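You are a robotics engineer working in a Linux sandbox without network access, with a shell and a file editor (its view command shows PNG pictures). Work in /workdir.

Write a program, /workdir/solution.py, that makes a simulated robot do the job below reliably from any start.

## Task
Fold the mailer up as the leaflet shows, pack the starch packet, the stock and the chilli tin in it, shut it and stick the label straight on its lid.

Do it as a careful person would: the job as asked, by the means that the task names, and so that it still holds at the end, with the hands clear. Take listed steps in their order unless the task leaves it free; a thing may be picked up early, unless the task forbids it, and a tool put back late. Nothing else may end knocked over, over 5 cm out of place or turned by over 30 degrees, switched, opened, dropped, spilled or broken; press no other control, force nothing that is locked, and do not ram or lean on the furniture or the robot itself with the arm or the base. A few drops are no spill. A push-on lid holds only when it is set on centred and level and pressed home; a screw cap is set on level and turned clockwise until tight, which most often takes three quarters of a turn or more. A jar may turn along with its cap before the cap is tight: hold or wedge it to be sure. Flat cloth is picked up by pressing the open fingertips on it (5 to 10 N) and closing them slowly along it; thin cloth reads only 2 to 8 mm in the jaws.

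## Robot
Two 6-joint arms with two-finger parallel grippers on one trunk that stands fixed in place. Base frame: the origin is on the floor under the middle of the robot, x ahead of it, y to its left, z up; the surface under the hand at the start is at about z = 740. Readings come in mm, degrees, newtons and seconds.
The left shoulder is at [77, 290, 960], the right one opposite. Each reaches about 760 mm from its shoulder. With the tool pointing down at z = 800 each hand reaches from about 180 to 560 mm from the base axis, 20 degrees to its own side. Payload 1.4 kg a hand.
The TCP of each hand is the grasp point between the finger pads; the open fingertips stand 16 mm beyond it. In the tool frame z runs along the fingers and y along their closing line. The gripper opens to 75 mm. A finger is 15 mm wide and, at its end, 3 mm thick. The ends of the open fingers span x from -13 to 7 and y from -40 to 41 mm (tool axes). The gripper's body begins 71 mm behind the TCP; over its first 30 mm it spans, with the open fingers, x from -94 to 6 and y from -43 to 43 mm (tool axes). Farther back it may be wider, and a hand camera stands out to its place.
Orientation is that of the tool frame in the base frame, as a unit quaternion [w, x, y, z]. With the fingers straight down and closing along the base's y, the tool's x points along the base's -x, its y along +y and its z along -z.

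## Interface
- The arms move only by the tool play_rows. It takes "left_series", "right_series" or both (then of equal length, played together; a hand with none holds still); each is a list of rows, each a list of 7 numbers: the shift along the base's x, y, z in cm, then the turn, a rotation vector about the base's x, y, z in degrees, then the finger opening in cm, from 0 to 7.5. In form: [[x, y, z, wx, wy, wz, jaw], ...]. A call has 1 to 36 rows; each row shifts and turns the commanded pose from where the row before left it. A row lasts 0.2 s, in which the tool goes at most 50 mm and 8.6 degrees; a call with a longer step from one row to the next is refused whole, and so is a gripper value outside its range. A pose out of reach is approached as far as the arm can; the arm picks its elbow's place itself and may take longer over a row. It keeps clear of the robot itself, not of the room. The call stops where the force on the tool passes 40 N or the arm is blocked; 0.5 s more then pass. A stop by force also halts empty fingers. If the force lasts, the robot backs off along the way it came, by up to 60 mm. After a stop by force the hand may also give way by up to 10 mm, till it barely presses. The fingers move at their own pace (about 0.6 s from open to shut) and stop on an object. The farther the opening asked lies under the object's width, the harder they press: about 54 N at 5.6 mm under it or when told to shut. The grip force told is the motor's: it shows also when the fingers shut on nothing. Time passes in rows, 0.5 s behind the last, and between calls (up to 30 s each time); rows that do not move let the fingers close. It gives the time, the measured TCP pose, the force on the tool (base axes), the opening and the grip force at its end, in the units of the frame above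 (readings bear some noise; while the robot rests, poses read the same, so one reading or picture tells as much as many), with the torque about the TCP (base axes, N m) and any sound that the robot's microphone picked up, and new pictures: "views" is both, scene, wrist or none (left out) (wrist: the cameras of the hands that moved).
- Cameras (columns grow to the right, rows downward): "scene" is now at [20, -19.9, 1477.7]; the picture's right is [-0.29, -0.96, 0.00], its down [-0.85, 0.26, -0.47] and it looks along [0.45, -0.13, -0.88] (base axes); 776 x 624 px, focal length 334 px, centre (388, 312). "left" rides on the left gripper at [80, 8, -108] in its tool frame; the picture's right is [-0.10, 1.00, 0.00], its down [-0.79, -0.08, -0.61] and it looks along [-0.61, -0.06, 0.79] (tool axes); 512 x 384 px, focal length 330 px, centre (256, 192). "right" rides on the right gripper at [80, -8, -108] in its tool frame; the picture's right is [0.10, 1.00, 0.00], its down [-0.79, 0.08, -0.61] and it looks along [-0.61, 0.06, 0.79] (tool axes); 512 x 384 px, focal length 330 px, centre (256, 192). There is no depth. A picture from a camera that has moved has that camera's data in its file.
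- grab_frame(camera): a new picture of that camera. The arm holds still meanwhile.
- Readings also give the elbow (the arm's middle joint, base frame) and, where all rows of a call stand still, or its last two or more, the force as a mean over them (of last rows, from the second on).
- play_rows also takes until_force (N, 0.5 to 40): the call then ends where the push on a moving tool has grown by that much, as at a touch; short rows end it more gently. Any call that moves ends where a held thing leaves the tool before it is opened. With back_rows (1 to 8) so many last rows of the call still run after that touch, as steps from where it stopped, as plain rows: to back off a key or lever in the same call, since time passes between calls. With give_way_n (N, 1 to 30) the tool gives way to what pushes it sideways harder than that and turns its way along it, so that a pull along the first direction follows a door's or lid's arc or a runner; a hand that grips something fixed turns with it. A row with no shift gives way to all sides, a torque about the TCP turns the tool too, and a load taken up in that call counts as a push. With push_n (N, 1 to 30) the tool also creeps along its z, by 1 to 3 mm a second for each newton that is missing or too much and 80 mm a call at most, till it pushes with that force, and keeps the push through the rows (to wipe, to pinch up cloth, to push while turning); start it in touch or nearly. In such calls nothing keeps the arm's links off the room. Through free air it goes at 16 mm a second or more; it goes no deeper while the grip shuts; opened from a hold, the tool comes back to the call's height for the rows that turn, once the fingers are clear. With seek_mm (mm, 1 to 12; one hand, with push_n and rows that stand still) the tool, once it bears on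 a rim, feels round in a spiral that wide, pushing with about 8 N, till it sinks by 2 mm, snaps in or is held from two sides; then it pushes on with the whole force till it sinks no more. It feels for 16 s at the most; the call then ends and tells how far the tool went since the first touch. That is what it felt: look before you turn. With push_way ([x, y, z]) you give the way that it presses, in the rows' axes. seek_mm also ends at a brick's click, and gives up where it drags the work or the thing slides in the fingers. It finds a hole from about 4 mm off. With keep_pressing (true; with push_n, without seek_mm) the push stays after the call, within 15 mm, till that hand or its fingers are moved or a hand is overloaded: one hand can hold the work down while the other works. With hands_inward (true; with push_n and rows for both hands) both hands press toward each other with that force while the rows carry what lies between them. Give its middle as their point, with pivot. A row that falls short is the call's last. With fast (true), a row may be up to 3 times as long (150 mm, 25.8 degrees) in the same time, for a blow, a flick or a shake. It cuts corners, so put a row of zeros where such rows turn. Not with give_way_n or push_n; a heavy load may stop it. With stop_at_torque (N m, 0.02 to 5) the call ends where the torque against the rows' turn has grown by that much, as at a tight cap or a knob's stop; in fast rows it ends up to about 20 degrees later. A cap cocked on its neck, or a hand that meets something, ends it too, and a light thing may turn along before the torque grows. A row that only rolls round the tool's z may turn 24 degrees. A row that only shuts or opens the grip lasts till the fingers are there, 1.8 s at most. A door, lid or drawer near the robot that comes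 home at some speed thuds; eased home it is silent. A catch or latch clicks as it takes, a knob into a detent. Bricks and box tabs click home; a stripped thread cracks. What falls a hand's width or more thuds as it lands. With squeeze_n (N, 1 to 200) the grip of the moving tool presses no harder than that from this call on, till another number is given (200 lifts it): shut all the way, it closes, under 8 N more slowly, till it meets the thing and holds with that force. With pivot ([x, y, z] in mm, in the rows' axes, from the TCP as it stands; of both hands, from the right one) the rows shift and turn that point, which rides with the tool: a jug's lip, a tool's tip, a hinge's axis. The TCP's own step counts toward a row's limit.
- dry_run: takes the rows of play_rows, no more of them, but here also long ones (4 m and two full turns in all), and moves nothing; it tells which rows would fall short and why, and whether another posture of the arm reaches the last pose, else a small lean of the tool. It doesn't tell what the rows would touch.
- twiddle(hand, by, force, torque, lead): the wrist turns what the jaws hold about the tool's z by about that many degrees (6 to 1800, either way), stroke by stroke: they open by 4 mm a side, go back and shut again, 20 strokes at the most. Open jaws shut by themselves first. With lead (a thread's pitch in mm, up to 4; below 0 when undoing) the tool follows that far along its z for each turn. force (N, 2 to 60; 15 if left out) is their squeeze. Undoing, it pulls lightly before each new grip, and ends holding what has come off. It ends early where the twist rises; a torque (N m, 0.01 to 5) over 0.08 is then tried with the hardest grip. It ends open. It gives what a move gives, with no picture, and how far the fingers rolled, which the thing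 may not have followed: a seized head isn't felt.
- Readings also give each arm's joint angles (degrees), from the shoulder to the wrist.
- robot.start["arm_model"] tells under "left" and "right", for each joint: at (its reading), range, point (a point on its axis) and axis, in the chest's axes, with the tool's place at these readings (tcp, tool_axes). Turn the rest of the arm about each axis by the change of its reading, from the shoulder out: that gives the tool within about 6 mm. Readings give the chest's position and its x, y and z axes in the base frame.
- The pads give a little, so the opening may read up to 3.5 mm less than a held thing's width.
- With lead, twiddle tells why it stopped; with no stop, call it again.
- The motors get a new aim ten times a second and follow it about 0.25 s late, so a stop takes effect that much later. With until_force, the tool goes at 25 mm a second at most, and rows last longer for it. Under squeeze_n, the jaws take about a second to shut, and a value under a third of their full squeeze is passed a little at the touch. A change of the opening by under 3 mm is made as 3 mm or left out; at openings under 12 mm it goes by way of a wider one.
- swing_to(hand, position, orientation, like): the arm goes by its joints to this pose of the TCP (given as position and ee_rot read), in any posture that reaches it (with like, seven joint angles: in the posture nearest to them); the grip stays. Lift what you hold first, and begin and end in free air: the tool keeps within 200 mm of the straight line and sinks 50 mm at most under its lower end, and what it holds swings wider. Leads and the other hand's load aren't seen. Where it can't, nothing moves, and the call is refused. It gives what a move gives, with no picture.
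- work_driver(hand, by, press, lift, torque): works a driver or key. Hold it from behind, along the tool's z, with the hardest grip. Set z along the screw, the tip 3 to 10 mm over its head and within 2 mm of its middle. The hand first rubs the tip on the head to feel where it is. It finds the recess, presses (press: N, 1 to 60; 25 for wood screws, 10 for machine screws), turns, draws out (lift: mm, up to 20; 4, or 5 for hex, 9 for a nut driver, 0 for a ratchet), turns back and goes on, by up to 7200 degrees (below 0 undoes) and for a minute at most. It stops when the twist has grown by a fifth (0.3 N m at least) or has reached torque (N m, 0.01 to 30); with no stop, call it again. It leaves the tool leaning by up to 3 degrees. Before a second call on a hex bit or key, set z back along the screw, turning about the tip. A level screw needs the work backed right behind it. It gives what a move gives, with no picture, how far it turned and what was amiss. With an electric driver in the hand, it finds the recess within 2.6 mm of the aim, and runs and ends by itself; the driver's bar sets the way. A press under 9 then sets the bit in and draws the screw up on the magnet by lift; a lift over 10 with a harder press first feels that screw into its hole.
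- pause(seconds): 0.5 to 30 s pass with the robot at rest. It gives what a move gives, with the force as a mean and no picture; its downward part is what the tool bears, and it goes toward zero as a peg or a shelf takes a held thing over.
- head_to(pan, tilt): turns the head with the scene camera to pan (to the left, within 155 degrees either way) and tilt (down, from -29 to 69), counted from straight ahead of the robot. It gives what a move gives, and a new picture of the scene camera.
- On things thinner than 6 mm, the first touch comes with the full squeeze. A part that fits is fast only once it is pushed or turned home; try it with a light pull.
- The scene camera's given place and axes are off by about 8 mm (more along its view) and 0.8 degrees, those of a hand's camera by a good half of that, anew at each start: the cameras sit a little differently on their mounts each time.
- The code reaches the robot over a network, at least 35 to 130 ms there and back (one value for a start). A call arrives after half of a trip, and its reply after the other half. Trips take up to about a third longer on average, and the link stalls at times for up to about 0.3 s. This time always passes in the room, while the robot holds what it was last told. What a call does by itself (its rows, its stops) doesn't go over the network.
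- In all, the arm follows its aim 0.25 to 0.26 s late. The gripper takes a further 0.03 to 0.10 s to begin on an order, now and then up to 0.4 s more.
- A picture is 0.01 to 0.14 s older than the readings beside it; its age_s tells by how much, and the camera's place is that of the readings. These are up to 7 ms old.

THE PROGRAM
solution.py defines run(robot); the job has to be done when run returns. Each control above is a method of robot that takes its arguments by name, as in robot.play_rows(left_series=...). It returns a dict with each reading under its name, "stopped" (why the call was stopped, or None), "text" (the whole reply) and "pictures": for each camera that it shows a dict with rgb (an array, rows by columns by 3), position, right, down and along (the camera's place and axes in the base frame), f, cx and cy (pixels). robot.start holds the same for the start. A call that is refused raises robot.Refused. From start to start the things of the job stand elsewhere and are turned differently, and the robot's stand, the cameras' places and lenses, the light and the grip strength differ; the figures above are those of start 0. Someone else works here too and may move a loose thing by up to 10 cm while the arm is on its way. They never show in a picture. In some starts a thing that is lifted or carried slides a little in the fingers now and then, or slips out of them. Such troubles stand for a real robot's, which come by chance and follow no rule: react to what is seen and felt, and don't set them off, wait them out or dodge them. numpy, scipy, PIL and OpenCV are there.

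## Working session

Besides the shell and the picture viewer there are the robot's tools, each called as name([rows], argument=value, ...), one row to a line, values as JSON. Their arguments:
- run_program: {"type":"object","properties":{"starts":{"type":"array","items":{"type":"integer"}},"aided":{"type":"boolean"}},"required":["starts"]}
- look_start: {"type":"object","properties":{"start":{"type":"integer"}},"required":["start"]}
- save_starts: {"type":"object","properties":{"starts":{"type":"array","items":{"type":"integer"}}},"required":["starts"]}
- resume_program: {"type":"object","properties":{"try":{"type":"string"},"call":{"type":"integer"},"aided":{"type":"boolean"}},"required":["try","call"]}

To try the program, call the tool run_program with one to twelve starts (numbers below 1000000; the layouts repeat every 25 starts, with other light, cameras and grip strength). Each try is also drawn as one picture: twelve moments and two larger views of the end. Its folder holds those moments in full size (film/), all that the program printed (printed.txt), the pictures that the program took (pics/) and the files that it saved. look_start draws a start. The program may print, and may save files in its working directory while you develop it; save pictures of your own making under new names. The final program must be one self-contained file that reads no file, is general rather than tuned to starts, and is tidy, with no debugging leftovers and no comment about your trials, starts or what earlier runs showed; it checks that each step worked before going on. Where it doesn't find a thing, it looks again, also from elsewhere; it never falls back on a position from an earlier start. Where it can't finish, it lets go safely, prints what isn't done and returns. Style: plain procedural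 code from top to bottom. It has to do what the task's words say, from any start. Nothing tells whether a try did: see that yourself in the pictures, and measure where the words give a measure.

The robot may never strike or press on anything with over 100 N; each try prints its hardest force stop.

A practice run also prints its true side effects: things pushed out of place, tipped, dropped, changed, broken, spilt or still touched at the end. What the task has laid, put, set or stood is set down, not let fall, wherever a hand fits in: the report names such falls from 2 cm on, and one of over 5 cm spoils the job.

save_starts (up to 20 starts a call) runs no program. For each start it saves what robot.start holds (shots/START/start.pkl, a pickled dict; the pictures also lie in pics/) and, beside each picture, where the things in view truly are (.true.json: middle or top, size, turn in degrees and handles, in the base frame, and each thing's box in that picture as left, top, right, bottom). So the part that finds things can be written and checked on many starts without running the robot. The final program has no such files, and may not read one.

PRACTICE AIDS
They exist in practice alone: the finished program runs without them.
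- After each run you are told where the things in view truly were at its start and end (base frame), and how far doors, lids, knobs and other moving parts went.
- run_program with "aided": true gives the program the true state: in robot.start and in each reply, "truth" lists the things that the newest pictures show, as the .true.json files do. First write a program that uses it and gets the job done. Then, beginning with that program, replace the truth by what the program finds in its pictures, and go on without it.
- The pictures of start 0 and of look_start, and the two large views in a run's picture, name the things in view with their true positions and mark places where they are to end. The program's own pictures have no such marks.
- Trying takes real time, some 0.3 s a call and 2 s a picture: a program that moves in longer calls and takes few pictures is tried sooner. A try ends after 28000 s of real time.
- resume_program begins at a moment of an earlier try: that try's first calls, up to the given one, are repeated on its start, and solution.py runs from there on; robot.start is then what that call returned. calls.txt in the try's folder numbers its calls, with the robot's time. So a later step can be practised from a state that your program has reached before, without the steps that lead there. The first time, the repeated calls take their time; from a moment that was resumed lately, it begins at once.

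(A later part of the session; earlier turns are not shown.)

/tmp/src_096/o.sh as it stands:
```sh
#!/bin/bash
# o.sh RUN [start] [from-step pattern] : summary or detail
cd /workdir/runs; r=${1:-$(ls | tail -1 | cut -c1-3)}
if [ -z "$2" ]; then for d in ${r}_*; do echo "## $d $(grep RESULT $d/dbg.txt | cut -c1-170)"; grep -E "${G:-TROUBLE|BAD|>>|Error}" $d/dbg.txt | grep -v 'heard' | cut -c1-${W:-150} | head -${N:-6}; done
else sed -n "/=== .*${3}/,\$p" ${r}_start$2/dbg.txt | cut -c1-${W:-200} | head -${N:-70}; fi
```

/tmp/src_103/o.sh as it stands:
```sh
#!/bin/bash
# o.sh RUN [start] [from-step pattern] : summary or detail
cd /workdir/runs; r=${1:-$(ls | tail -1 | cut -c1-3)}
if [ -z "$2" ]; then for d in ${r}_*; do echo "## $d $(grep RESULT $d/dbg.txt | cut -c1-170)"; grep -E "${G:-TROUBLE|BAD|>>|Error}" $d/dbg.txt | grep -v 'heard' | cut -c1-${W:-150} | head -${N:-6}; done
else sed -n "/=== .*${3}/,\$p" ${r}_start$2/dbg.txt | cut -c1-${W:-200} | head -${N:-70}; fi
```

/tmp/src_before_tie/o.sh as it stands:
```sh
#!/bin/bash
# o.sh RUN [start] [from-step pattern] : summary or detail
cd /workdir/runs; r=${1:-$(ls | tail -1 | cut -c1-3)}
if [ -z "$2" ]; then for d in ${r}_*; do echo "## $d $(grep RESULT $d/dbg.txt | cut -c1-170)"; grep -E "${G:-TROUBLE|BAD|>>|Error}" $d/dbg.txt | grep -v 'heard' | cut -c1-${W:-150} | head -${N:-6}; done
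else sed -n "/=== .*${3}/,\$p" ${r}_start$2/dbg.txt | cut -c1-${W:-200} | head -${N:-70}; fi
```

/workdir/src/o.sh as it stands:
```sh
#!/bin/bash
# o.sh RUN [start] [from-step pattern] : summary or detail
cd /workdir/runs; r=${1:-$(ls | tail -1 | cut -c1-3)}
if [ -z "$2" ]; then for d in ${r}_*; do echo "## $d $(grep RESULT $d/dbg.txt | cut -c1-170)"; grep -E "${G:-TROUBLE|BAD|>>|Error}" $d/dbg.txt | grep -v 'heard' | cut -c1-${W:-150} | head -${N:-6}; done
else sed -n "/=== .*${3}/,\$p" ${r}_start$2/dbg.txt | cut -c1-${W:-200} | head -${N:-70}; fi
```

```bash
cd /workdir/runs && for d in 096_* 100_* 104_*; do echo -n "$d: "; sed -n '/=== raise the back wall/,/=== raise the front/p' $d/dbg.txt | grep -E "see q|BAD" | tail -1 | cut -c1-50 | tr '\n' ' '; sed -n '/=== lay the blank/,/=== fold the left back/p' $d/dbg.txt | grep -E "see q|BAD" | tail -1 | cut -c1-50|tr '\n' ' '; grep -c "meet" $d/dbg.txt; done; cd ..; N=40 W=200 src/o.sh 104 413 "fold the left back ear" | sed -E 's/ (sta|sto|chi)\[[^]]*\]//g'
```

```text
096_start212:    see q=0.68 at [383.  36.  -1.] err[ 0.5 -1.5  0    see q=0.64 at [363.  35.  -4.] err[ 1.6 -1.  -0 0
096_start213:    see q=0.69 at [386.   3.  -0.] err[-2.7 -0.8 -0    see q=0.63 at [398.  19.   9.] err[ 0.1 -1.4 -0 0
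096_start214:    see q=0.62 at [382.  28.  -4.] err[-1.6  0.  -0    see q=0.62 at [390.  38.   4.] err[ 1.2 -0.6 -0 0
096_start215:    see q=0.69 at [381.  -1.   0.] err[-1.3 -1.2 -0    see q=0.62 at [398.   4.  -5.] err[ 0.8 -1.   0 0
096_start216:    see q=0.63 at [385. -30.   1.] err[0.3 1.  0.2]    see q=0.54 at [398. -35.   5.] err[ 2.   1.7 -0 0
096_start217:    see q=0.62 at [383.  -0.   1.] err[-0.1  1.6 -0    see q=0.42 at [390.  -1.   3.] err[ 2.8  2.7 -0 0
096_start218:    see q=0.65 at [385.  -2.   1.] err[-0.7  1.2 -0    see q=0.60 at [399.  -8.   3.] err[2.5 3.  0.3] 0
096_start219:    see q=0.62 at [389.   4.   0.] err[0.  0.8 0.9]    see q=0.59 at [404.  -4.   4.] err[3.6 1.5 0.5] 0
096_start220:    see q=0.66 at [382.  -9.  -0.] err[-2.1 -0.   0    see q=0.65 at [330.   4.  -0.] err[1.6 0.3 0.1] 0
096_start221:    see q=0.66 at [389.  43.   1.] err[ 0.5  0.8 -0    see q=0.66 at [328.  41.  14.] err[1.7 0.1 0.4] 0
096_start222:    see q=0.66 at [389. -43.   1.] err[-0.5  0.8 -0    see q=0.50 at [399. -39.  -3.] err[ 1.7  2.2 -0 0
096_start223:    see q=0.64 at [375.   8.  -1.] err[-0.1 -1.9 -0    see q=0.52 at [398.   9.  -1.] err[ 1.4 -1.1 -0 10
100_start401:    see q=0.69 at [386.   4.  -0.] err[ 0.4 -1.1  0    see q=0.62 at [382.  10.   2.] err[ 2.  -0.2 -0 0
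100_start402:    see q=0.62 at [386. -16.  -0.] err[-1.2 -0.3  0    see q=0.51 at [401. -12.  -5.] err[1.  1.7 0.6] 0
100_start404:    see q=0.62 at [381. -77.   1.] err[ 0.   0.5 -0    see q=0.50 at [396. -84.   2.] err[ 2.1  0.3 -0 0
100_start408:    see q=0.64 at [386.   1.  -0.] err[-0.7 -1.2 -0    see q=0.63 at [350.  11.  -9.] err[ 1.8 -1.  -0 0
100_start410:    see q=0.67 at [382.   1.   1.] err[-0.6  0.4 -0    see q=0.58 at [403.  -9.   3.] err[ 2.6  1.7 -0 0
100_start412:    see q=0.42 at [383.  29.  -0.] err[ 0.1 -1.1 -0    see q=0.33 at [359.  28.  -5.] err[ 1.8 -0.8 -0 0
100_start414:    see q=0.68 at [381.  28.  -3.] err[-0.7  0.1 -0    see q=0.61 at [388.  51.  12.] err[-0.5 -0.3 -0 14
100_start416:    see q=0.67 at [387. -29.   1.] err[-0.3  1.2  0    see q=0.57 at [396. -37.   6.] err[2.5 2.1 0. ] 0
100_start424:    see q=0.65 at [380.  17.   0.] err[-0.3  1.5  0    see q=0.61 at [388.  15.   4.] err[ 2.1  1.3 -0 0
104_start400:    see q=0.69 at [ 380. -125.    0.] err[0.6 2.3 0    see q=0.55 at [ 351. -126.    2.] err[ 3.1  1.6 0
104_start403:    see q=0.62 at [378.  33.   1.] err[ 0.5  0.9 -0    see q=0.53 at [404.  31.   5.] err[ 2.7  1.  -0 0
104_start405:    see q=0.57 at [ 404. -130.    6.] err[-2.1 -0.8    see q=0.52 at [ 396. -136.   14.] err[0.7 1.7 0 20
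104_start406:    see q=0.62 at [385.   6.  -1.] err[-0.3 -1.8 -0    see q=0.64 at [400.  11.  -2.] err[ 2.1 -0.8 -0 0
104_start407:    see q=0.40 at [382.  -0.   0.] err[ 0.2 -0.1  0    see q=0.34 at [383.   5.  -3.] err[3.4 1.  0.2] 0
104_start409:    see q=0.68 at [384.   4.   0.] err[-0.   0.7  0    see q=0.65 at [383.   5.   0.] err[2.4 1.  0.1] 0
104_start411:    see q=0.57 at [384. -51.   0.] err[-0.9  0.7  0    see q=0.53 at [349. -38.  -2.] err[0.9 1.6 0.2] 0
104_start413:    see q=0.67 at [386.   3.  -0.] err[-1.6  0.1 -0    see q=0.65 at [390.  16.  11.] err[ 1.5 -0.3 -0 1
104_start433:    see q=0.68 at [386.  -0.   0.] err[-0.4 -1.6  0    see q=0.63 at [357.  15.  -4.] err[ 1.8 -0.9 -0 0
104_start437:    see q=0.62 at [387.  33.  -0.] err[-0.2 -1.3 -0    see q=0.62 at [356.  30.  -2.] err[ 2.5 -1.3  0 0
104_start439:    see q=0.68 at [378.  29.  -2.] err[-0.7 -0.3 -0    see q=0.65 at [383.  26.   0.] err[ 1.  -0.5 -0 0
104_start449:    see q=0.60 at [379.  16.   1.] err[ 0.4  0.3 -0    see q=0.55 at [375.  15.   5.] err[2.3 1.4 0.2] 0
=== fold the left back ear: call 23 t=82.6
#24 fold_back_ear/hold_down:755 R[68 -75 129]e[-2 -4 104]F[-4 -3 0]w75 M[-1 0 1]
   >> right hand out of reach, approached as far as the arm can row 7 (row 7: the arm would meet the other arm; short by 38.0 mm and 0.0 degrees)
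   TROUBLE fold the left back ear: a pose is out of reach
#25 recover/withdraw:791 L[45 56 175]e[0 0 -1]F[-1 0 -1]w50 M[-1 0 1]
#26 recover/withdraw:793 L[45 56 176]e[0 0 0]F[1 -1 0]w50 M[-1 0 1]
#27 recover/withdraw:791 R[54 -68 181]e[2 5 -7]F[4 2 -1]w75 M[-1 0 1]
#28 recover/withdraw:793 R[54 -68 181]e[2 5 -6]F[1 0 -1]w75 M[-1 0 1]
#29 recover/look:662 L[-45 215 182]e[1 1 2]F[2 -1 1]w50 R[-50 -209 175]e[1 6 -5]F[3 1 0]w50 M[-1 0 1]
   see q=0.71 at [388.  16.  11.] err[-0.6 -0.  -0.5]  2.8s
#30 fold_back_ear/hold_down:755 R[70 -67 31]e[1 3 6]F[-3 -2 1]w75 M[1 0 0]
#31 fold_back_ear/hold_down:756 R[69 -71 5]e[0 -1 2]F[-1 -2 2]w75 M[1 0 0]
#32 hold_down/hold:744 R[65 -72 0]e[-3 -1 -3]F[-2 0 25]w75 M[1 0 0]
#33 fold_back_ear:891 L[93 152 29]e[1 -2 -2]F[0 0 2]w50 M[1 0 0]
#34 fold_back_ear:892 L[87 159 8]e[-6 5 -2]F[-1 0 4]w50 M[1 0 0]
#35 fold_back_ear:893 L[89 139 9]e[-4 -2 -1]F[-4 6 2]w50 M[1 0 0]
#36 fold_back_ear:894 L[90 120 71]e[-3 3 16]F[-2 4 7]w50 M[1 0 0] LBE=61
#37 fold_back_ear:896 L[91 56 29]e[0 1 2]F[-4 1 3]w50 M[1 0 0] LBE=172
#38 fold_back_ear:897 L[90 152 78]e[-2 2 1]F[1 0 -2]w50 M[1 0 0] LBE=90
#39 fold_back_ear/let_go:781 R[47 -73 77]e[0 -3 -3]F[4 3 0]w75 M[2 0 0]
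#40 fold_back_ear/look:662 L[-49 218 181]e[1 3 1]F[4 -1 1]w50 R[-55 -220 178]e[-1 -6 -2]F[3 1 0]w50 M[2 0 0]
   see q=0.71 at [388.  16.  11.] err[-2.  -0.2 -0.4]  1.8s
=== fold the right back ear: call 40 t=127.4
#41 fold_back_ear/pinch:773 L[99 107 72]e[-1 -2 0]F[0 1 2]w36 M[2 0 0]
#42 fold_back_ear/pinch:774 L[99 109 26]e[-2 0 0]F[1 -1 2]w2.1 M[2 0 0]
#43 fold_back_ear/hold:744 L[98 110 24]e[-2 0 -3]F[5 -2 18]w2.1 M[2 0 0]
#44 fold_back_ear:891 R[91 -153 29]e[2 1 -1]F[0 0 2]w50 M[2 0 0]
#45 fold_back_ear:892 R[84 -155 7]e[-4 0 0]F[2 0 6]w50 M[2 0 0]
#46 fold_back_ear:893 R[84 -139 8]e[-5 5 0]F[2 -6 2]w50 M[1 2 0]
#47 fold_back_ear:894 R[84 -126 67]e[-4 -5 12]F[-6 -5 4]w50 M[1 2 0] RBE=53
#48 fold_back_ear:896 R[90 -57 30]e[1 1 3]F[2 0 3]w50 M[1 2 0] RBE=172
#49 fold_back_ear:897 R[85 -152 72]e[-3 1 -4]F[0 0 -2]w50 M[1 2 0] RBE=91
#50 fold_back_ear/let_go:781 L[99 109 104]e[-2 2 -3]F[0 0 -2]w36 M[1 2 0]
#51 fold_back_ear/look:662 L[-49 216 181]e[1 2 1]F[2 0 0]w51 R[-54 -220 179]e[-1 -3 -1]F[3 0 1]w50 M[1 2 0]
   see q=0.69 at [388.  18.  12.] err[-1.1  0.4 -0.2]  1.7s
=== raise the back wall: call 51 t=160.1
#52 raise_back_wall/pinch:773 L[99 110 72]e[-2 0 0]F[0 1 2]w36 M[1 0 0]
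#53 raise_back_wall/pinch:774 L[100 109 25]e[-1 0 -2]F[0 -1 2]w2.1 M[1 1 0]
#54 raise_back_wall/tilt_back_wall:904 L[70 108 44]e[-2 0 -4]F[2 -2 2]w2.1 R[-50 -222 179]e[-1 -3 -1]F[3 -1 0]w50 M[-3 1 0] BW=46
#55 raise_back_wall/pinch:773 R[71 -109 93]e[1 2 0]F[-2 0 0]w36 M[-3 1 0]
```

View /workdir/runs/104_start405/film/03_357s.png

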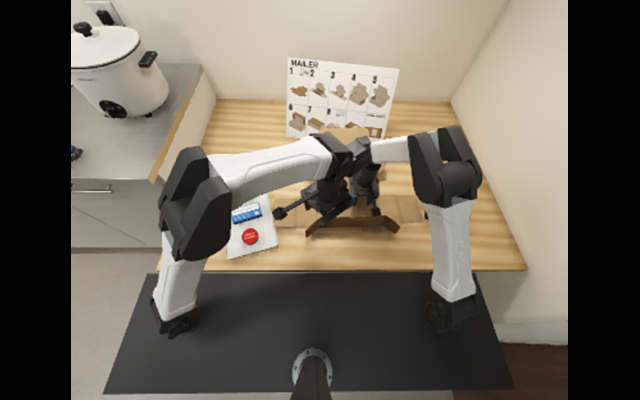

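```bash
cd /workdir && cat src/p6.py src/p8.py
```

```text
# ---------------------------------------------------------------- side walls

def side_panels(side):
    return [(name, side) for name in ('outer', 'top', 'inner')]


def hold_back_wall():
    """The right hand stands the back wall upright by its ear; the left one hands it over."""
    if RIGHT in S['holds'] and angle('back') > 70:
        return
    if RIGHT not in S['holds']:
        hold_by_side_panel(RIGHT)
    move({LEFT: rise(LEFT, 170)})
    pinch(LEFT, back_ear_aim(LEFT, angle('back'), 15), 65)
    release(RIGHT)
    tilt_back_wall(LEFT, 54 - angle('back'))
    pinch(RIGHT, back_ear_aim(RIGHT, 54, 6), 65)
    carry(HANDS, roomy_place(420, 0, np.arange(-6, 7, 3), rear=215))
    let_go(LEFT)
    move({LEFT: rise(LEFT, 170) + [park(LEFT)]})
    tilt_back_wall(RIGHT, 43)
    hold(RIGHT, 15)
    look({'back': (90, 4), 'lid': (-1, 2)})
    require(holds_card(RIGHT) and angle('back') > 70, 'the back wall does not come upright')


def lid_frame(lean=None):
    """The mailer's frame, turned about the lid's crease by as much as the lid leans forward from upright."""
    (origin, axes), (c, s) = mailer_frame(), cos_sin(angle('back'))
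    R = axes @ spin(1, 90 - angle('back') - angle('lid') if lean is None else -lean)
    return origin + axes @ [61.5 + 73 * c, 0, 1.5 + 73 * s] - R @ [61.5, 0, 74.5], R


def ease_lid():
    """Pushes the lid back a little, so that the inner walls pass its wings."""
    def aim(u, force=0):
        return pose(LEFT, [u, -5, 238], tool(0, 66, -20), 0, 0, [force, 0, 0], lid_frame(0))

    move({LEFT: [pose(LEFT, [-20, 150, 238], tool(0, 45), 0), aim(20)]}, free=True)
    move({LEFT: [aim(55), aim(80, 2), aim(128, 2), aim(128, 2), aim(70)]}, 10)
    move({LEFT: [aim(20), pose(LEFT, [-20, 150, 238], tool(0, 45), 0)]})
    look({'lid': (-11, 6), 'back': (90, 2)}, shift=8)


def hold_wall(side, point, R, thickness):
    """Pinches an upright wall from above."""
    def aim(z, jaw):
        return pose(side, [*point, z], R, jaw)

    move({side: rise(side, 170) + [aim(170, 44), aim(110, 44)]}, free=True)
    move({side: [aim(42, 44)] + [aim(42, 0)] * 4}, 15, squeeze_n=200)
    require(0.4 * thickness < opening(side) < thickness + 7, 'the fingers missed a wall')
    hold(side, 12)


def hold_side_wall(side):
    hold_wall(side, [-10, 109.5], tool(0, 22), 9)


def fork(side, v, z, lean, jaw, push=NO_PUSH):
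    """Open jaws leaning in from the side, the inner fingertip at (v, z)."""
    return pose(side, [20, v, z], spin(0, -lean) @ tool(0, 36), jaw, -1, push)


def side_wall_aim(side, tilt, outer, inner, lean, jaw, force, r=52, gap=2):
    """The fork behind the inner wall; inner is that wall's angle to the base, and the box is tilted on its far edge."""
    point = np.array([0, 226, 1.5]) + spin(0, outer) @ [0, 73, 0] + spin(0, min(inner, outer + 85)) @ [0, 7, 0] + spin(0, inner) @ [0, r, -gap]
    _, v, z = spin(0, tilt) @ point
    return fork(side, v - 113, z, lean, jaw, force * spin(0, inner + tilt)[:, 2])


def lift_side_panel(side):
    """The holding hand tilts the box, and the other gets under the side panel and bends it up."""
    held = S['holds'][-side]

    def tilted(tilt):
        return swung(held, [0, -side * 113, 0], [side * tilt * 1.05, 0, 0], 15 - tilt / 4)

    move({-side: [tilted(tilt) for tilt in (0, 10, 20, 30)]}, 8)
    move({side: rise(side, 170) + [fork(side, 290, 210, 40, 64), fork(side, 285, 150, 60, 64)]}, free=True)
    stages = np.array([(30, 0, 0, 60, 64, 0, 40, 30), (30, 8, 14, 60, 64, 0.5, 36, 2), (15, 30, 46, 58, 64, 1, 33, 2), (0, 55, 73, 55, 64, 1, 30, 2)])
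    move({side: [side_wall_aim(side, *stages[0])]}, 15)
    stages = np.concatenate([np.linspace(a, b, 7)[1:] for a, b in zip(stages, stages[1:])])
    move({side: [side_wall_aim(side, *stage) for stage in stages], -side: [tilted(stage[0]) for stage in stages]}, 20, rest=1)


def crease_left_side():
    """Bends the left side up beforehand, since the back wall's ear is too pliant to tilt the box by."""
    if LEFT not in S['holds']:
        hold_by_side_panel(LEFT)
    release(RIGHT)
    hold_wall(RIGHT, [-65, 70], tool(-90, 4), 2)
    release(LEFT)
    lift_side_panel(LEFT)
    move({LEFT: [side_wall_aim(LEFT, 0, *stage) for stage in ((72, 92, 55, 64, 1.5, 24), (83, 105, 55, 64, 3.5, 22))]}, 8, rest=1)
    move({LEFT: [side_wall_aim(LEFT, 0, *stage) for stage in ((62, 76, 55, 50, 0, 28), (44, 55, 55, 36, 0, 36, 14))] + [fork(LEFT, 270, 115, 50, 36), fork(LEFT, 265, 180, 30, 50)]}, 14)
    look({('outer', LEFT): (42, 8), ('top', LEFT): (5, 4), ('inner', LEFT): (5, 5), ('outer', RIGHT): (14, 5)}, {('outer', LEFT): (5, 10)}, shift=10)
    require(angle(('outer', LEFT)) > 28, 'the left side does not stay up')


def roll_side_wall(side):
    """Rolls the side panel up, over and down inside; one that has sprung back part of the way is taken from above."""
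    def aims(*stages):
        return [side_wall_aim(side, 0, *stage) for stage in stages]

    creases = [slot(panel) for panel in side_panels(side)]
    outer, bend = S['mailer'][creases[0]], S['mailer'][creases[1:]].sum()
    if outer > 35 and bend > 70:
        move({side: rise(side, 170) + [fork(side, 150, 170, 36, 72), fork(side, 150, 110, 36, 72)]}, free=True)
        move({side: [fork(side, 140, 96, 36, 72), fork(side, 90, 96, 36, 72), fork(side, 62, 96, 36, 72, [0, -2, 0]), fork(side, 60, 72, 15, 64, [0, -2, -2])]}, 6)
    else:
        if outer < 28 or side == RIGHT:  # tilting the box keeps the right hand above the feeder
            lift_side_panel(side)
        else:
            move({side: rise(side, 170) + [fork(side, 275, 180, 30, 40), fork(side, 275, 115, 52, 40)]}, free=True)
            move({side: aims((outer, outer + bend, 55, 40, 0, 36, 18), (outer, outer + bend, 55, 46, 0, 34), (58, max(outer + bend, 74), 55, 64, 0.5, 30))}, 12)
        S['mailer'][creases] = 46, 4, 4  # where it would spring back to
        lever = 18 if side == LEFT else 24  # the stiffer left top crease gives first only under a short one
        move({side: aims((72, 92, 55, 64, 1.5, lever + 6), (88, 112, 55, 64, 4, lever + 2))}, 8)
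        keep_up(side)
        move({side: aims((90, 135, 50, 64, 6, lever), (90, 160, 36, 62, 6, lever), (90, 180, 14, 60, 5.5, 24))}, 6)
        keep_up(side)
        S['mailer'][creases] = 50, 45, 30
        move({side: aims((90, 175, 14, 68, 2, 46), (90, 200, 0, 64, 4, 49))}, 4)
    move({side: aims((90, 220, 0, 52, 3, 52), (90, 232, 0, 50, 2, 62))}, 4)
    keep_up(side)


def latch_side_wall(side):
    """The palm flattens the wall's top, the jaws bring the tabs over their slots, and as they ease the palm presses them home."""
    def aim(jaw, down, z=13):
        return pose(side, [26, 110 - max(0, jaw - 17) * 0.45, z], tool(0, 40), jaw, 0, [down / 12, -1.5 * (jaw > 17), -down])

    S['clicks'] = 0
    for gap in (9, 9.1, 8.6, 9.2, 8.3, 9):
        try:
            move({side: [aim(50, 0, 22), aim(50, 0)]}, 5)
            move({side: [aim(50, 25)] * 3 + [aim(jaw, 24) for jaw in (44, 38, 34, 34)]}, 12, contact=PALM)
            move({side: [aim(28, 0, 20)] + [aim(0, 0, 20)] * 5 + [aim(0, 23)]}, 15, contact=PALM, squeeze_n=200)
            for squeeze in (10, 6, 3):
                if not S['clicks']:
                    move({side: [aim(0, 24)] * 3}, contact=PALM, squeeze_n=squeeze)
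            if not S['clicks']:
                move({side: [aim(0, 0, 20)] + [aim(14, 0, 20)] * 3 + [aim(gap, 0, 20)] * 4 + [aim(gap, 25)] * 4}, 12, contact=PALM, squeeze_n=200)
            move({side: [aim(15, 24)] * 4 + [aim(16, 0, 16)]}, 20, contact=PALM)
        except Trouble:
            hold_on()
        if S['clicks']:
            S['locked'].add(side)
            break
    let_go(side, 40, 70)


def fold_side_wall(side):
    outer, top, inner = side_panels(side)
    if side not in S['locked']:
        if side == LEFT:
            if angle(outer) < 28:
                crease_left_side()
            hold_back_wall()
            if angle('lid') > -5:
                ease_lid()
        elif LEFT not in S['holds']:
            hold_side_wall(LEFT)
            carry([LEFT], roomy_place(410, 65, [0], rear=90, left=125))  # leaves the right forearm room beside the table
            hold(LEFT, 12)
            look()
        roll_side_wall(side)
        latch_side_wall(side)
        move({side: rise(side, 170)})
    look({outer: (90, 3), top: (90, 3), inner: (90, 3), ('front ear', side): (90, 1), ('outer', -side): (10, 8) if side == LEFT else (90, 2)},
         {outer: (55, 20), top: (45, 20), inner: (65, 20)})
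    if angle(outer) < 80:
        S['locked'].discard(side)
    require(side in S['locked'], 'a side wall does not lock')
    if LEFT in S['holds']:
        carry([LEFT], roomy_place(368, -25, [0], rear=80, left=225, right=185))
    release(-side)
    look({'back': (88, 10), 'front': (89, 4)})
    require(angle('back') > 80, 'the back wall falls back')


# ---------------------------------------------------------------- lid

def bend_wing(side):
    """Pinches a wing and rolls it forward, which breaks its stiff crease."""
    def aim(a, jaw=0):
        c, s = cos_sin(a)
        return pose(side, [61.5 - 34 * s, 102 + 34 * c, 138], spin(2, a) @ tool(-90, 55, -90), jaw, frame=lid_frame())

    wing, now = ('wing', side), angle(('wing', side))
    if now > 25:
        return
    move({side: rise(side, 170) + [pose(side, [0, 290, 190], tool(-40, 35, -90), 44), backed(aim(now, 44), 90), backed(aim(now, 44), 60)]}, free=True)
    move({side: [aim(now, 44)] + [aim(now)] * 4}, 14, squeeze_n=200)
    require(holds_card(side), 'the fingers missed a wing')
    move({side: [aim(a) for a in np.linspace(now, 90, 7)]}, 10, rest=2)
    move({side: [aim(a) for a in (70, 50)]}, 12)
    let_go(side, 44, 75)
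    move({side: [raised(S['aim'][side], 25)]}, free=True, views='both')
    observe({wing: (42, 10), 'lid': (angle('lid'), 4)}, {wing: (5, 10), 'lid': (angle('lid'), 4)})
    require(angle(wing) > 25, 'a wing does not bend')


def wing_tool(side):
    """The left hand keeps its camera on top, so that its fingers stay below the tuck flap."""
    return tool(90 * side, 60, -90)


def wing_aim(side, a, jaw, force=0, gap=3, r=42):
    """Jaws from the side; the front finger is outside a wing at angle a, the other one behind the lid."""
    c, s = cos_sin(a)
    return pose(side, [61.5 - r * s + gap * c, 102 + r * c + gap * s, 138], wing_tool(side), jaw, side, [-force * c, -force * s, 0], lid_frame())


def squeeze_wing(side):
    """Sweeps a wing in and squeezes it flat against the lid, so that it springs back to a little past square."""
    bend_wing(side)
    now = min(angle(('wing', side)), 95)
    start = wing_aim(side, now, 60, 0, 24)
    move({side: rise(side, 170) + [pose(side, [0, 300, 180], tool(15 * side, 35, -90), 60)] * (side == LEFT) + [backed(start, 120), backed(start, 65)]}, free=True)
    move({side: [start, wing_aim(side, now, 60, 0, 10)]}, 12)
    stages = [(45, 60, 1.5), (70, 60, 2), (90, 60, 2.5), (110, 56, 3), (130, 46, 3)]
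    move({side: [wing_aim(side, *stage) for stage in stages if stage[0] > now]}, 7)
    keep_up(side)
    shut = pose(side, [58.5, 64, 138], wing_tool(side), 0, frame=lid_frame())
    move({side: [wing_aim(side, 150, 34, 2), wing_aim(side, 165, 22, 1)] + [shut] * 5}, 7, squeeze_n=200)
    require(3.5 < opening(side) < 12, 'the fingers missed a wing')
    S['mailer'][slot(('wing', side))] = 172


def hold_lid():
    """The left hand takes the lid by its folded wing, while the right one holds the mailer."""
    if LEFT in S['holds']:
        return
    if RIGHT not in S['holds']:
        hold_side_wall(RIGHT)
    carry([RIGHT], roomy_place(368, 0, [0], rear=65, left=116, right=116))
    hold(RIGHT, 12)
    look()
    squeeze_wing(LEFT)
    let_go(RIGHT, 40, 70)
    S['holds'] = {LEFT: S['aim'][LEFT]}
    move({RIGHT: rise(RIGHT)})
    look({'lid': (angle('lid'), 4)})


def fold_right_wing():
    def aim(u, v, z, jaw):
        return pose(RIGHT, [u, v, z], wing_tool(RIGHT), jaw, 1, frame=lid_frame())

    hold_lid()
    squeeze_wing(RIGHT)
    S['reply'] = S['robot'].pause(seconds=2)
    move({RIGHT: [aim(65, 64, 138, jaw) for jaw in (14, 28, 42, 56, 70, 70)] + [aim(70, 110, 163, 72), aim(70, 210, 188, 72)]}, 14)
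    look({('wing', RIGHT): (96, 8)}, {('wing', RIGHT): (40, 25)})
    require(angle(('wing', RIGHT)) > 88, 'the right wing does not stay in')


def bend_tuck():
    """Pinches the tuck flap and rolls it forward, which breaks its stiff crease."""
    def aim(a, jaw=0):
        c, s = cos_sin(a)
        return pose(RIGHT, [61.5 - 28 * s, 55, 194.5 + 28 * c], spin(1, -a) @ tool(-90, 45, -90), jaw, frame=lid_frame())

    hold_lid()
    now = angle('tuck')
    move({RIGHT: [pose(RIGHT, [30, 220, 260], tool(-45, 45, -90), 50), backed(aim(now, 50), 100)]}, free=True)
    move({RIGHT: [aim(now, 50)] + [aim(now)] * 4}, 14, squeeze_n=200)
    require(holds_card(RIGHT), 'the fingers missed the tuck flap')
    move({RIGHT: [aim(a) for a in np.linspace(now, 86, 7)]}, 8)
    keep_up(RIGHT)
    move({RIGHT: [aim(a) for a in (75, 60, 48)]}, 12)
    require(holds_card(RIGHT), 'the tuck flap has slipped from the fingers')
    S['mailer'][slot('tuck')] = 42
    let_go(RIGHT, 44, 110)


def gape():
    return 180 - angle('back') - angle('lid')


def tuck_aim(a, forward, jaw, force=0, gap=2, r=43):
    """The lower finger on the tuck flap, which is bent by a."""
    (lid_c, lid_s), (c, s) = cos_sin(gape()), cos_sin(a + 90 - gape())
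    point = [61.5 - 120 * lid_c - r * s + gap * c, 40, 74.5 + 120 * lid_s + r * c + gap * s]
    return pose(RIGHT, point, spin(1, -forward) @ tool(-90, 30, -90), jaw, -1, [-force * c, 0, -force * s])


def corner_aim(a, r=45):
    """Jaws round the lid's front edge: one finger holds the tuck flap in, the other lies on the lid."""
    aim = tuck_aim(a, a / 2 - gape(), 2 * r * cos_sin(90 - a / 2)[1] + 3, r=r)
    return (*aim[:3], mailer_frame()[1] @ spin(1, gape() - a / 2) @ [0, 0, -2.5])


def lid_aim(gape, forward, jaw, force=0, gap=1.5):
    """The upper finger on the lid, near its front edge."""
    c, s = cos_sin(gape)
    return pose(RIGHT, [61.5 - 90 * c + gap * s, 40, 74.5 + 90 * s + gap * c], spin(1, -forward) @ tool(-90, 30, -90), jaw, 1, [-force * s, 0, -force * c])


def fold_tuck_under():
    """The left hand leans the lid forward and bears against the right one, which bends the tuck flap under it and grips both."""
    def push(aims, speed, tuck):
        move({RIGHT: aims, LEFT: [(*leaned[:3], leaned[3] - aim[3] * [1, 1, 0]) for aim in aims]}, speed, rest=1, views='both')
        observe({'lid': (angle('lid') + 1, 4), 'tuck': (tuck, 10)}, shift=10, in_hand=True)

    held, now = S['aim'][LEFT], min(angle('tuck'), 70)
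    move({LEFT: [swung(held, [61.5, 0, 74.5], [0, -a, 0], 6) for a in np.linspace(0, gape() - 47, 6)],
          RIGHT: [pose(RIGHT, [0, 200, 280], tool(-80, 35, -90), 70)]}, 9, views='both')
    observe({'lid': (43, 5)}, shift=10, in_hand=True)
    leaned = S['holds'][LEFT] = S['aim'][LEFT]
    move({RIGHT: [tuck_aim(now, 10, 70, 0, 65), tuck_aim(now, 10, 70, 0, 35)]}, free=True)
    move({RIGHT: [tuck_aim(now, 10, 70)]}, 8)
    push([tuck_aim(a, np.interp(a, [50, 115], [10, 20]), np.interp(a, [90, 115], [70, 58]), np.interp(a, [45, 90], [0, 5])) for a in np.arange(now, 116, 7)], 7, 105)
    for a in (114, 120, 126, 132):
        push([corner_aim(a)] * 2, 5, 109)
        if angle('tuck') > 108:
            break
    require(angle('tuck') > 104, 'the tuck flap does not come under the lid')


def tuck_lid_in():
    """The right hand takes lid and tuck flap down until the flap is inside the front wall."""
    hold_lid()
    fold_tuck_under()
    held = S['holds'].pop(LEFT)
    move({LEFT: [backed(held, far, jaw) for far, jaw in ((0, 10), (5, 24), (20, 36), (45, 44), (100, 44))]}, 10, views='both')
    observe({'lid': (angle('lid'), 5), 'tuck': (angle('tuck'), 6), ('wing', LEFT): (104, 5)}, shift=8, in_hand=True)
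    (p, R), jaw, start = measured(RIGHT), S['aim'][RIGHT][2], gape()
    move({RIGHT: [swung((p, R, jaw), [61.5, 0, 74.5], [0, -a, 0], 2.5) for a in np.linspace(0, start - 21, 6)]}, 5, rest=1)
    move({RIGHT: [lid_aim(20, 28, 50, 2), lid_aim(19, 10, 64, 2), lid_aim(18, 0, 72, 2)]}, 6)


def press_lid():
    if S['tries']:
        move({RIGHT: [lid_aim(gape(), 0, 72, 0, 60)]}, free=True)
        move({RIGHT: [lid_aim(gape(), 0, 72)]}, 10)
    move({RIGHT: [lid_aim(8, -5, 72, 3), lid_aim(0, -8, 72, 5)] + [lid_aim(0, -8, 72, 12)] * 8 + [lid_aim(0, -8, 72)]}, 4)
    move({RIGHT: [lid_aim(0, -8, 72, 0, 60)]}, 15)
    look({'lid': (90, 3), 'tuck': (90, 2)}, {'lid': (75, 8), 'tuck': (99, 3)}, {'lid': (55, 10), 'tuck': (65, 10)})
    require(angle('lid') > 85, 'the lid does not stay shut')


# ---------------------------------------------------------------- label

LABEL = block(95, 66, 0)
LID_TOP, LABEL_V = 76.0, -15.0


def white(view):
    """Where the picture is bright and neither card nor wood."""
    foreign, green = foreign_mask(view['rgb'], S['warm'][view['camera']]), view['rgb'][..., 1]
    brightest = cv2.dilate(cv2.blur(green, (3, 3)), np.ones((21, 21), np.uint8))
    return foreign * (green > np.maximum(0.65 * np.median(green[foreign == 0]), 0.64 * brightest)).astype(np.uint8)


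def find_label(middle=(400, -400, TABLE + 75), extent=(440, 520)):
    """Middle and heading of a white rectangle of the label's size on a level area, or None."""
    for view in fresh_views()[::-1]:
        sheet = flattened(view, 255 * white(view), (middle, np.eye(3)), *extent) > 127
        sheet = cv2.morphologyEx(sheet.astype(np.uint8), cv2.MORPH_CLOSE, np.ones((5, 5), np.uint8))
        sheet = cv2.morphologyEx(cv2.fillPoly(sheet, patches(sheet), 1), cv2.MORPH_OPEN, cv2.getStructuringElement(cv2.MORPH_ELLIPSE, (15, 15)))
        for cells in patches(sheet):
            points = middle + np.c_[cells[:, ::-1] - np.subtract(extent, 1) / 2, np.zeros(len(cells))]
            centre, heading, length, width = footprint(view, project(view, points), middle[2])
            if abs(length - 94) < 9 and abs(width - 65) < 7 and cv2.contourArea(cells) > 0.8 * length * width:
                return centre, heading
    return None


def label_on_lid():
    return find_label(mailer_frame()[0] + LID_TOP * UP, (220, 220))


def turn_mailer():
    """Turns the shut mailer to the left, where the right wrist can lay the label along it."""
    goal = roomy_place(395, -5, [37], rear=65, left=116, right=116)
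    for strokes in range(5):
        start = place_of(S['mailer'])
        if (np.abs(start - goal) < np.multiply([18, 25, 6], 1 + strokes / 4)).all():
            return
        drag(np.array([start, (start + goal) / 2, goal]), [0, 92, LID_TOP + 1], 7)
    raise Trouble('the mailer does not slide into place')


def table_edge():
    """The y at which the table ends on the right."""
    taken = np.c_[S['room'][120:190, 65::-1] < 0, np.ones(70, bool)]
    return np.percentile(-440 - 4 * taken.argmax(1), 30)


def label_aim(label, along, up, jaw, lean, slant):
    """The lower fingertip on the label's long axis; the hand is slanted about its closing line."""
    R = spin(2, label[1]) @ tool(-90, lean) @ spin(1, slant)
    return label[0] + spin(2, label[1]) @ [along, 0, up] - R @ (TIP - [0, jaw / 2, 0]), R, jaw, NO_PUSH


def label_way(label):
    """Lean and slant that keep the arm off its limits and off a wall beside the table."""
    def ease(way):
        outermost = forward(RIGHT, joints_for(RIGHT, label_aim(label, -66, -10, 0, *way)))[2][:, 1].min()
        return min(0, leeway(RIGHT, label_aim(label, -45, 0, 0, *way)) - 4, (outermost - table_edge() - 100 - 8 * S['tries']) / 3)

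    return max(((55, 0), (50, 0), (45, 0), (50, -8), (45, -8), (45, 8), (45, -14), (42, -16), (42, 14), (38, 14), (40, -20)), key=ease)


def take_label():
    """Pinches the end that stands out of the feeder and peels the label off."""
    def aim(along, up, jaw):
        return label_aim(label, along, up, jaw, lean, slant)

    label = close_in(RIGHT, find_label, lambda label: label_aim(label, -92, 40, 72, 25, min(0, label_way(label)[1])))
    lean, slant = label_way(label)
    c, s = cos_sin(lean)
    depth = 5 + 12.5 * c / s
    jaw = (depth + 14) / s
    move({RIGHT: [aim(-80, 14, jaw), aim(-66, -depth, jaw)]}, 15, free=True)
    move({RIGHT: [aim(-35, -depth, jaw)]}, 8, rest=1)
    keep_up(RIGHT, 9)
    move({RIGHT: [aim(-35, 2 - share * depth, share * jaw) for share in (0.8, 0.6, 0.4, 0, 0, 0, 0)]}, squeeze_n=200)
    S['label'] = np.array([[0, 1, 0], [0, 0, 1], [1, 0, 0]]) @ spin(2, -slant)
    move({RIGHT: [aim(along, up, 0) for along, up in ((-39, 20), (-43, 50), (-43, 110))]}, 7)


def held_label():
    """Frame of the label in the right hand, as the left hand's camera sees it, or None."""
    view, (p, R) = plain_view(LEFT), measured(RIGHT)
    axes = R @ S['label'] @ spin(1, 8)
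    expected = p + R @ TIP + 31 * axes[:, 0], axes
    middle = project(view, expected[0])
    fits = [fit_outline(view, pixels, LABEL, expected, [6, 6, 4, 4, 5, 4]) for pixels in patches(white(view)) if np.linalg.norm(pixels.mean(0) - middle) < 60]
    misfit, frame = min(fits, key=lambda fit: fit[0], default=(np.inf, None))
    return frame if misfit < 5 else None


def presser(u, z, R, jaw, force=0):
    return pose(LEFT, [u, LABEL_V, LID_TOP + z], R, jaw, 0, -force * UP)


def lay_label():
    """The right hand lays the label's far end on the lid and lowers the rest; the left one holds it while the right one lets go."""
    def hover(u, v, z, slope):
        return pose(RIGHT, [u, -v, z], MIRROR @ spin(1, slope) @ S['label'].T @ MIRROR, 0)

    def layer(slope):
        c, s = cos_sin(slope)
        return origin + axes @ [49 - length * c, LABEL_V + offset, LID_TOP - 3 + length * s] - R @ TIP, R, 0, NO_PUSH

    if not has_label(RIGHT):
        if label_on_lid():
            return
        take_label()
    slope = next((slope for slope in (30, 35, 40) if leeway(RIGHT, hover(-50, LABEL_V, 84, slope)) > 6), 45) + 25 * abs(S['label'][0, 0])
    move({RIGHT: [hover(40, -220, 190, 45), hover(-19, LABEL_V, 160, slope)], LEFT: [pose(LEFT, [10, 75, 200], tool(-90, 3, -90), 74)]}, 25, free=True, views='both')
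    observe()
    label = held_label()
    if not label:
        S['label'] = None
        raise Trouble('the label is not in the fingers')
    (origin, axes), (p, R) = mailer_frame(), measured(RIGHT)
    twist = np.degrees(np.arctan2(*(axes.T @ label[1][:, 0])[1::-1]))
    skew = spin(2, np.clip(twist / 2, -3.5, 3.5) - twist)  # a curled label looks more askew than it is
    span = axes.T @ skew @ (label[0] + 47.5 * label[1][:, 0] - p - R @ TIP)
    R, length, offset, slope = skew @ R, np.clip(np.hypot(span[0], span[2]), 78, 91), -span[1], np.degrees(np.arctan2(-span[2], span[0]))
    sideways = tool(-90, 25, -90)
    move({LEFT: [pose(LEFT, [30, 130, 190], sideways, 24)]}, free=True)
    move({RIGHT: [raised(layer(slope), 14)]}, 12, free=True)
    move({RIGHT: [layer(a) for a in (slope, slope, 26, 16, 10, 6)]}, 5, rest=1)
    move({LEFT: [presser(28, 55, sideways, 24), presser(28, 20, sideways, 24)]}, 20, free=True)
    move({LEFT: [presser(28, 0, sideways, 24), presser(28, 0, sideways, 24, 7)]}, 5, rest=1)
    laid, S['label'] = layer(6), None
    move({RIGHT: [(laid[0] + jaw / 2 * R[:, 1] * np.sign(R[2, 1]) - back * axes[:, 0], R, jaw, NO_PUSH)
                  for jaw, back in ((6, 0), (14, 0), (16, 0), (16, 0), (16, 12), (16, 40))]}, 4)
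    move({RIGHT: rise(RIGHT, 160) + [park(RIGHT)], LEFT: [presser(28, 0, sideways, 24, 7)]})
    move({LEFT: [presser(28, 0, sideways, 24), presser(28, 25, sideways, 24)]}, 15)


def press_label():
    move({LEFT: rise(LEFT, 115) + [presser(20, 25, tool(0, 5), 48)]}, 20, free=True)
    for u in (8, -15, -38, 40):
        move({LEFT: [presser(u, z, tool(0, 5), 48, force) for z, force in ((16, 0), (0, 0), (0, 8), (0, 8), (0, 0), (16, 0))]}, 8)
    look()
    label = label_on_lid()
    require(label and abs(label[1] - S['mailer'][5]) < 7, 'the label does not lie straight on the lid')
```

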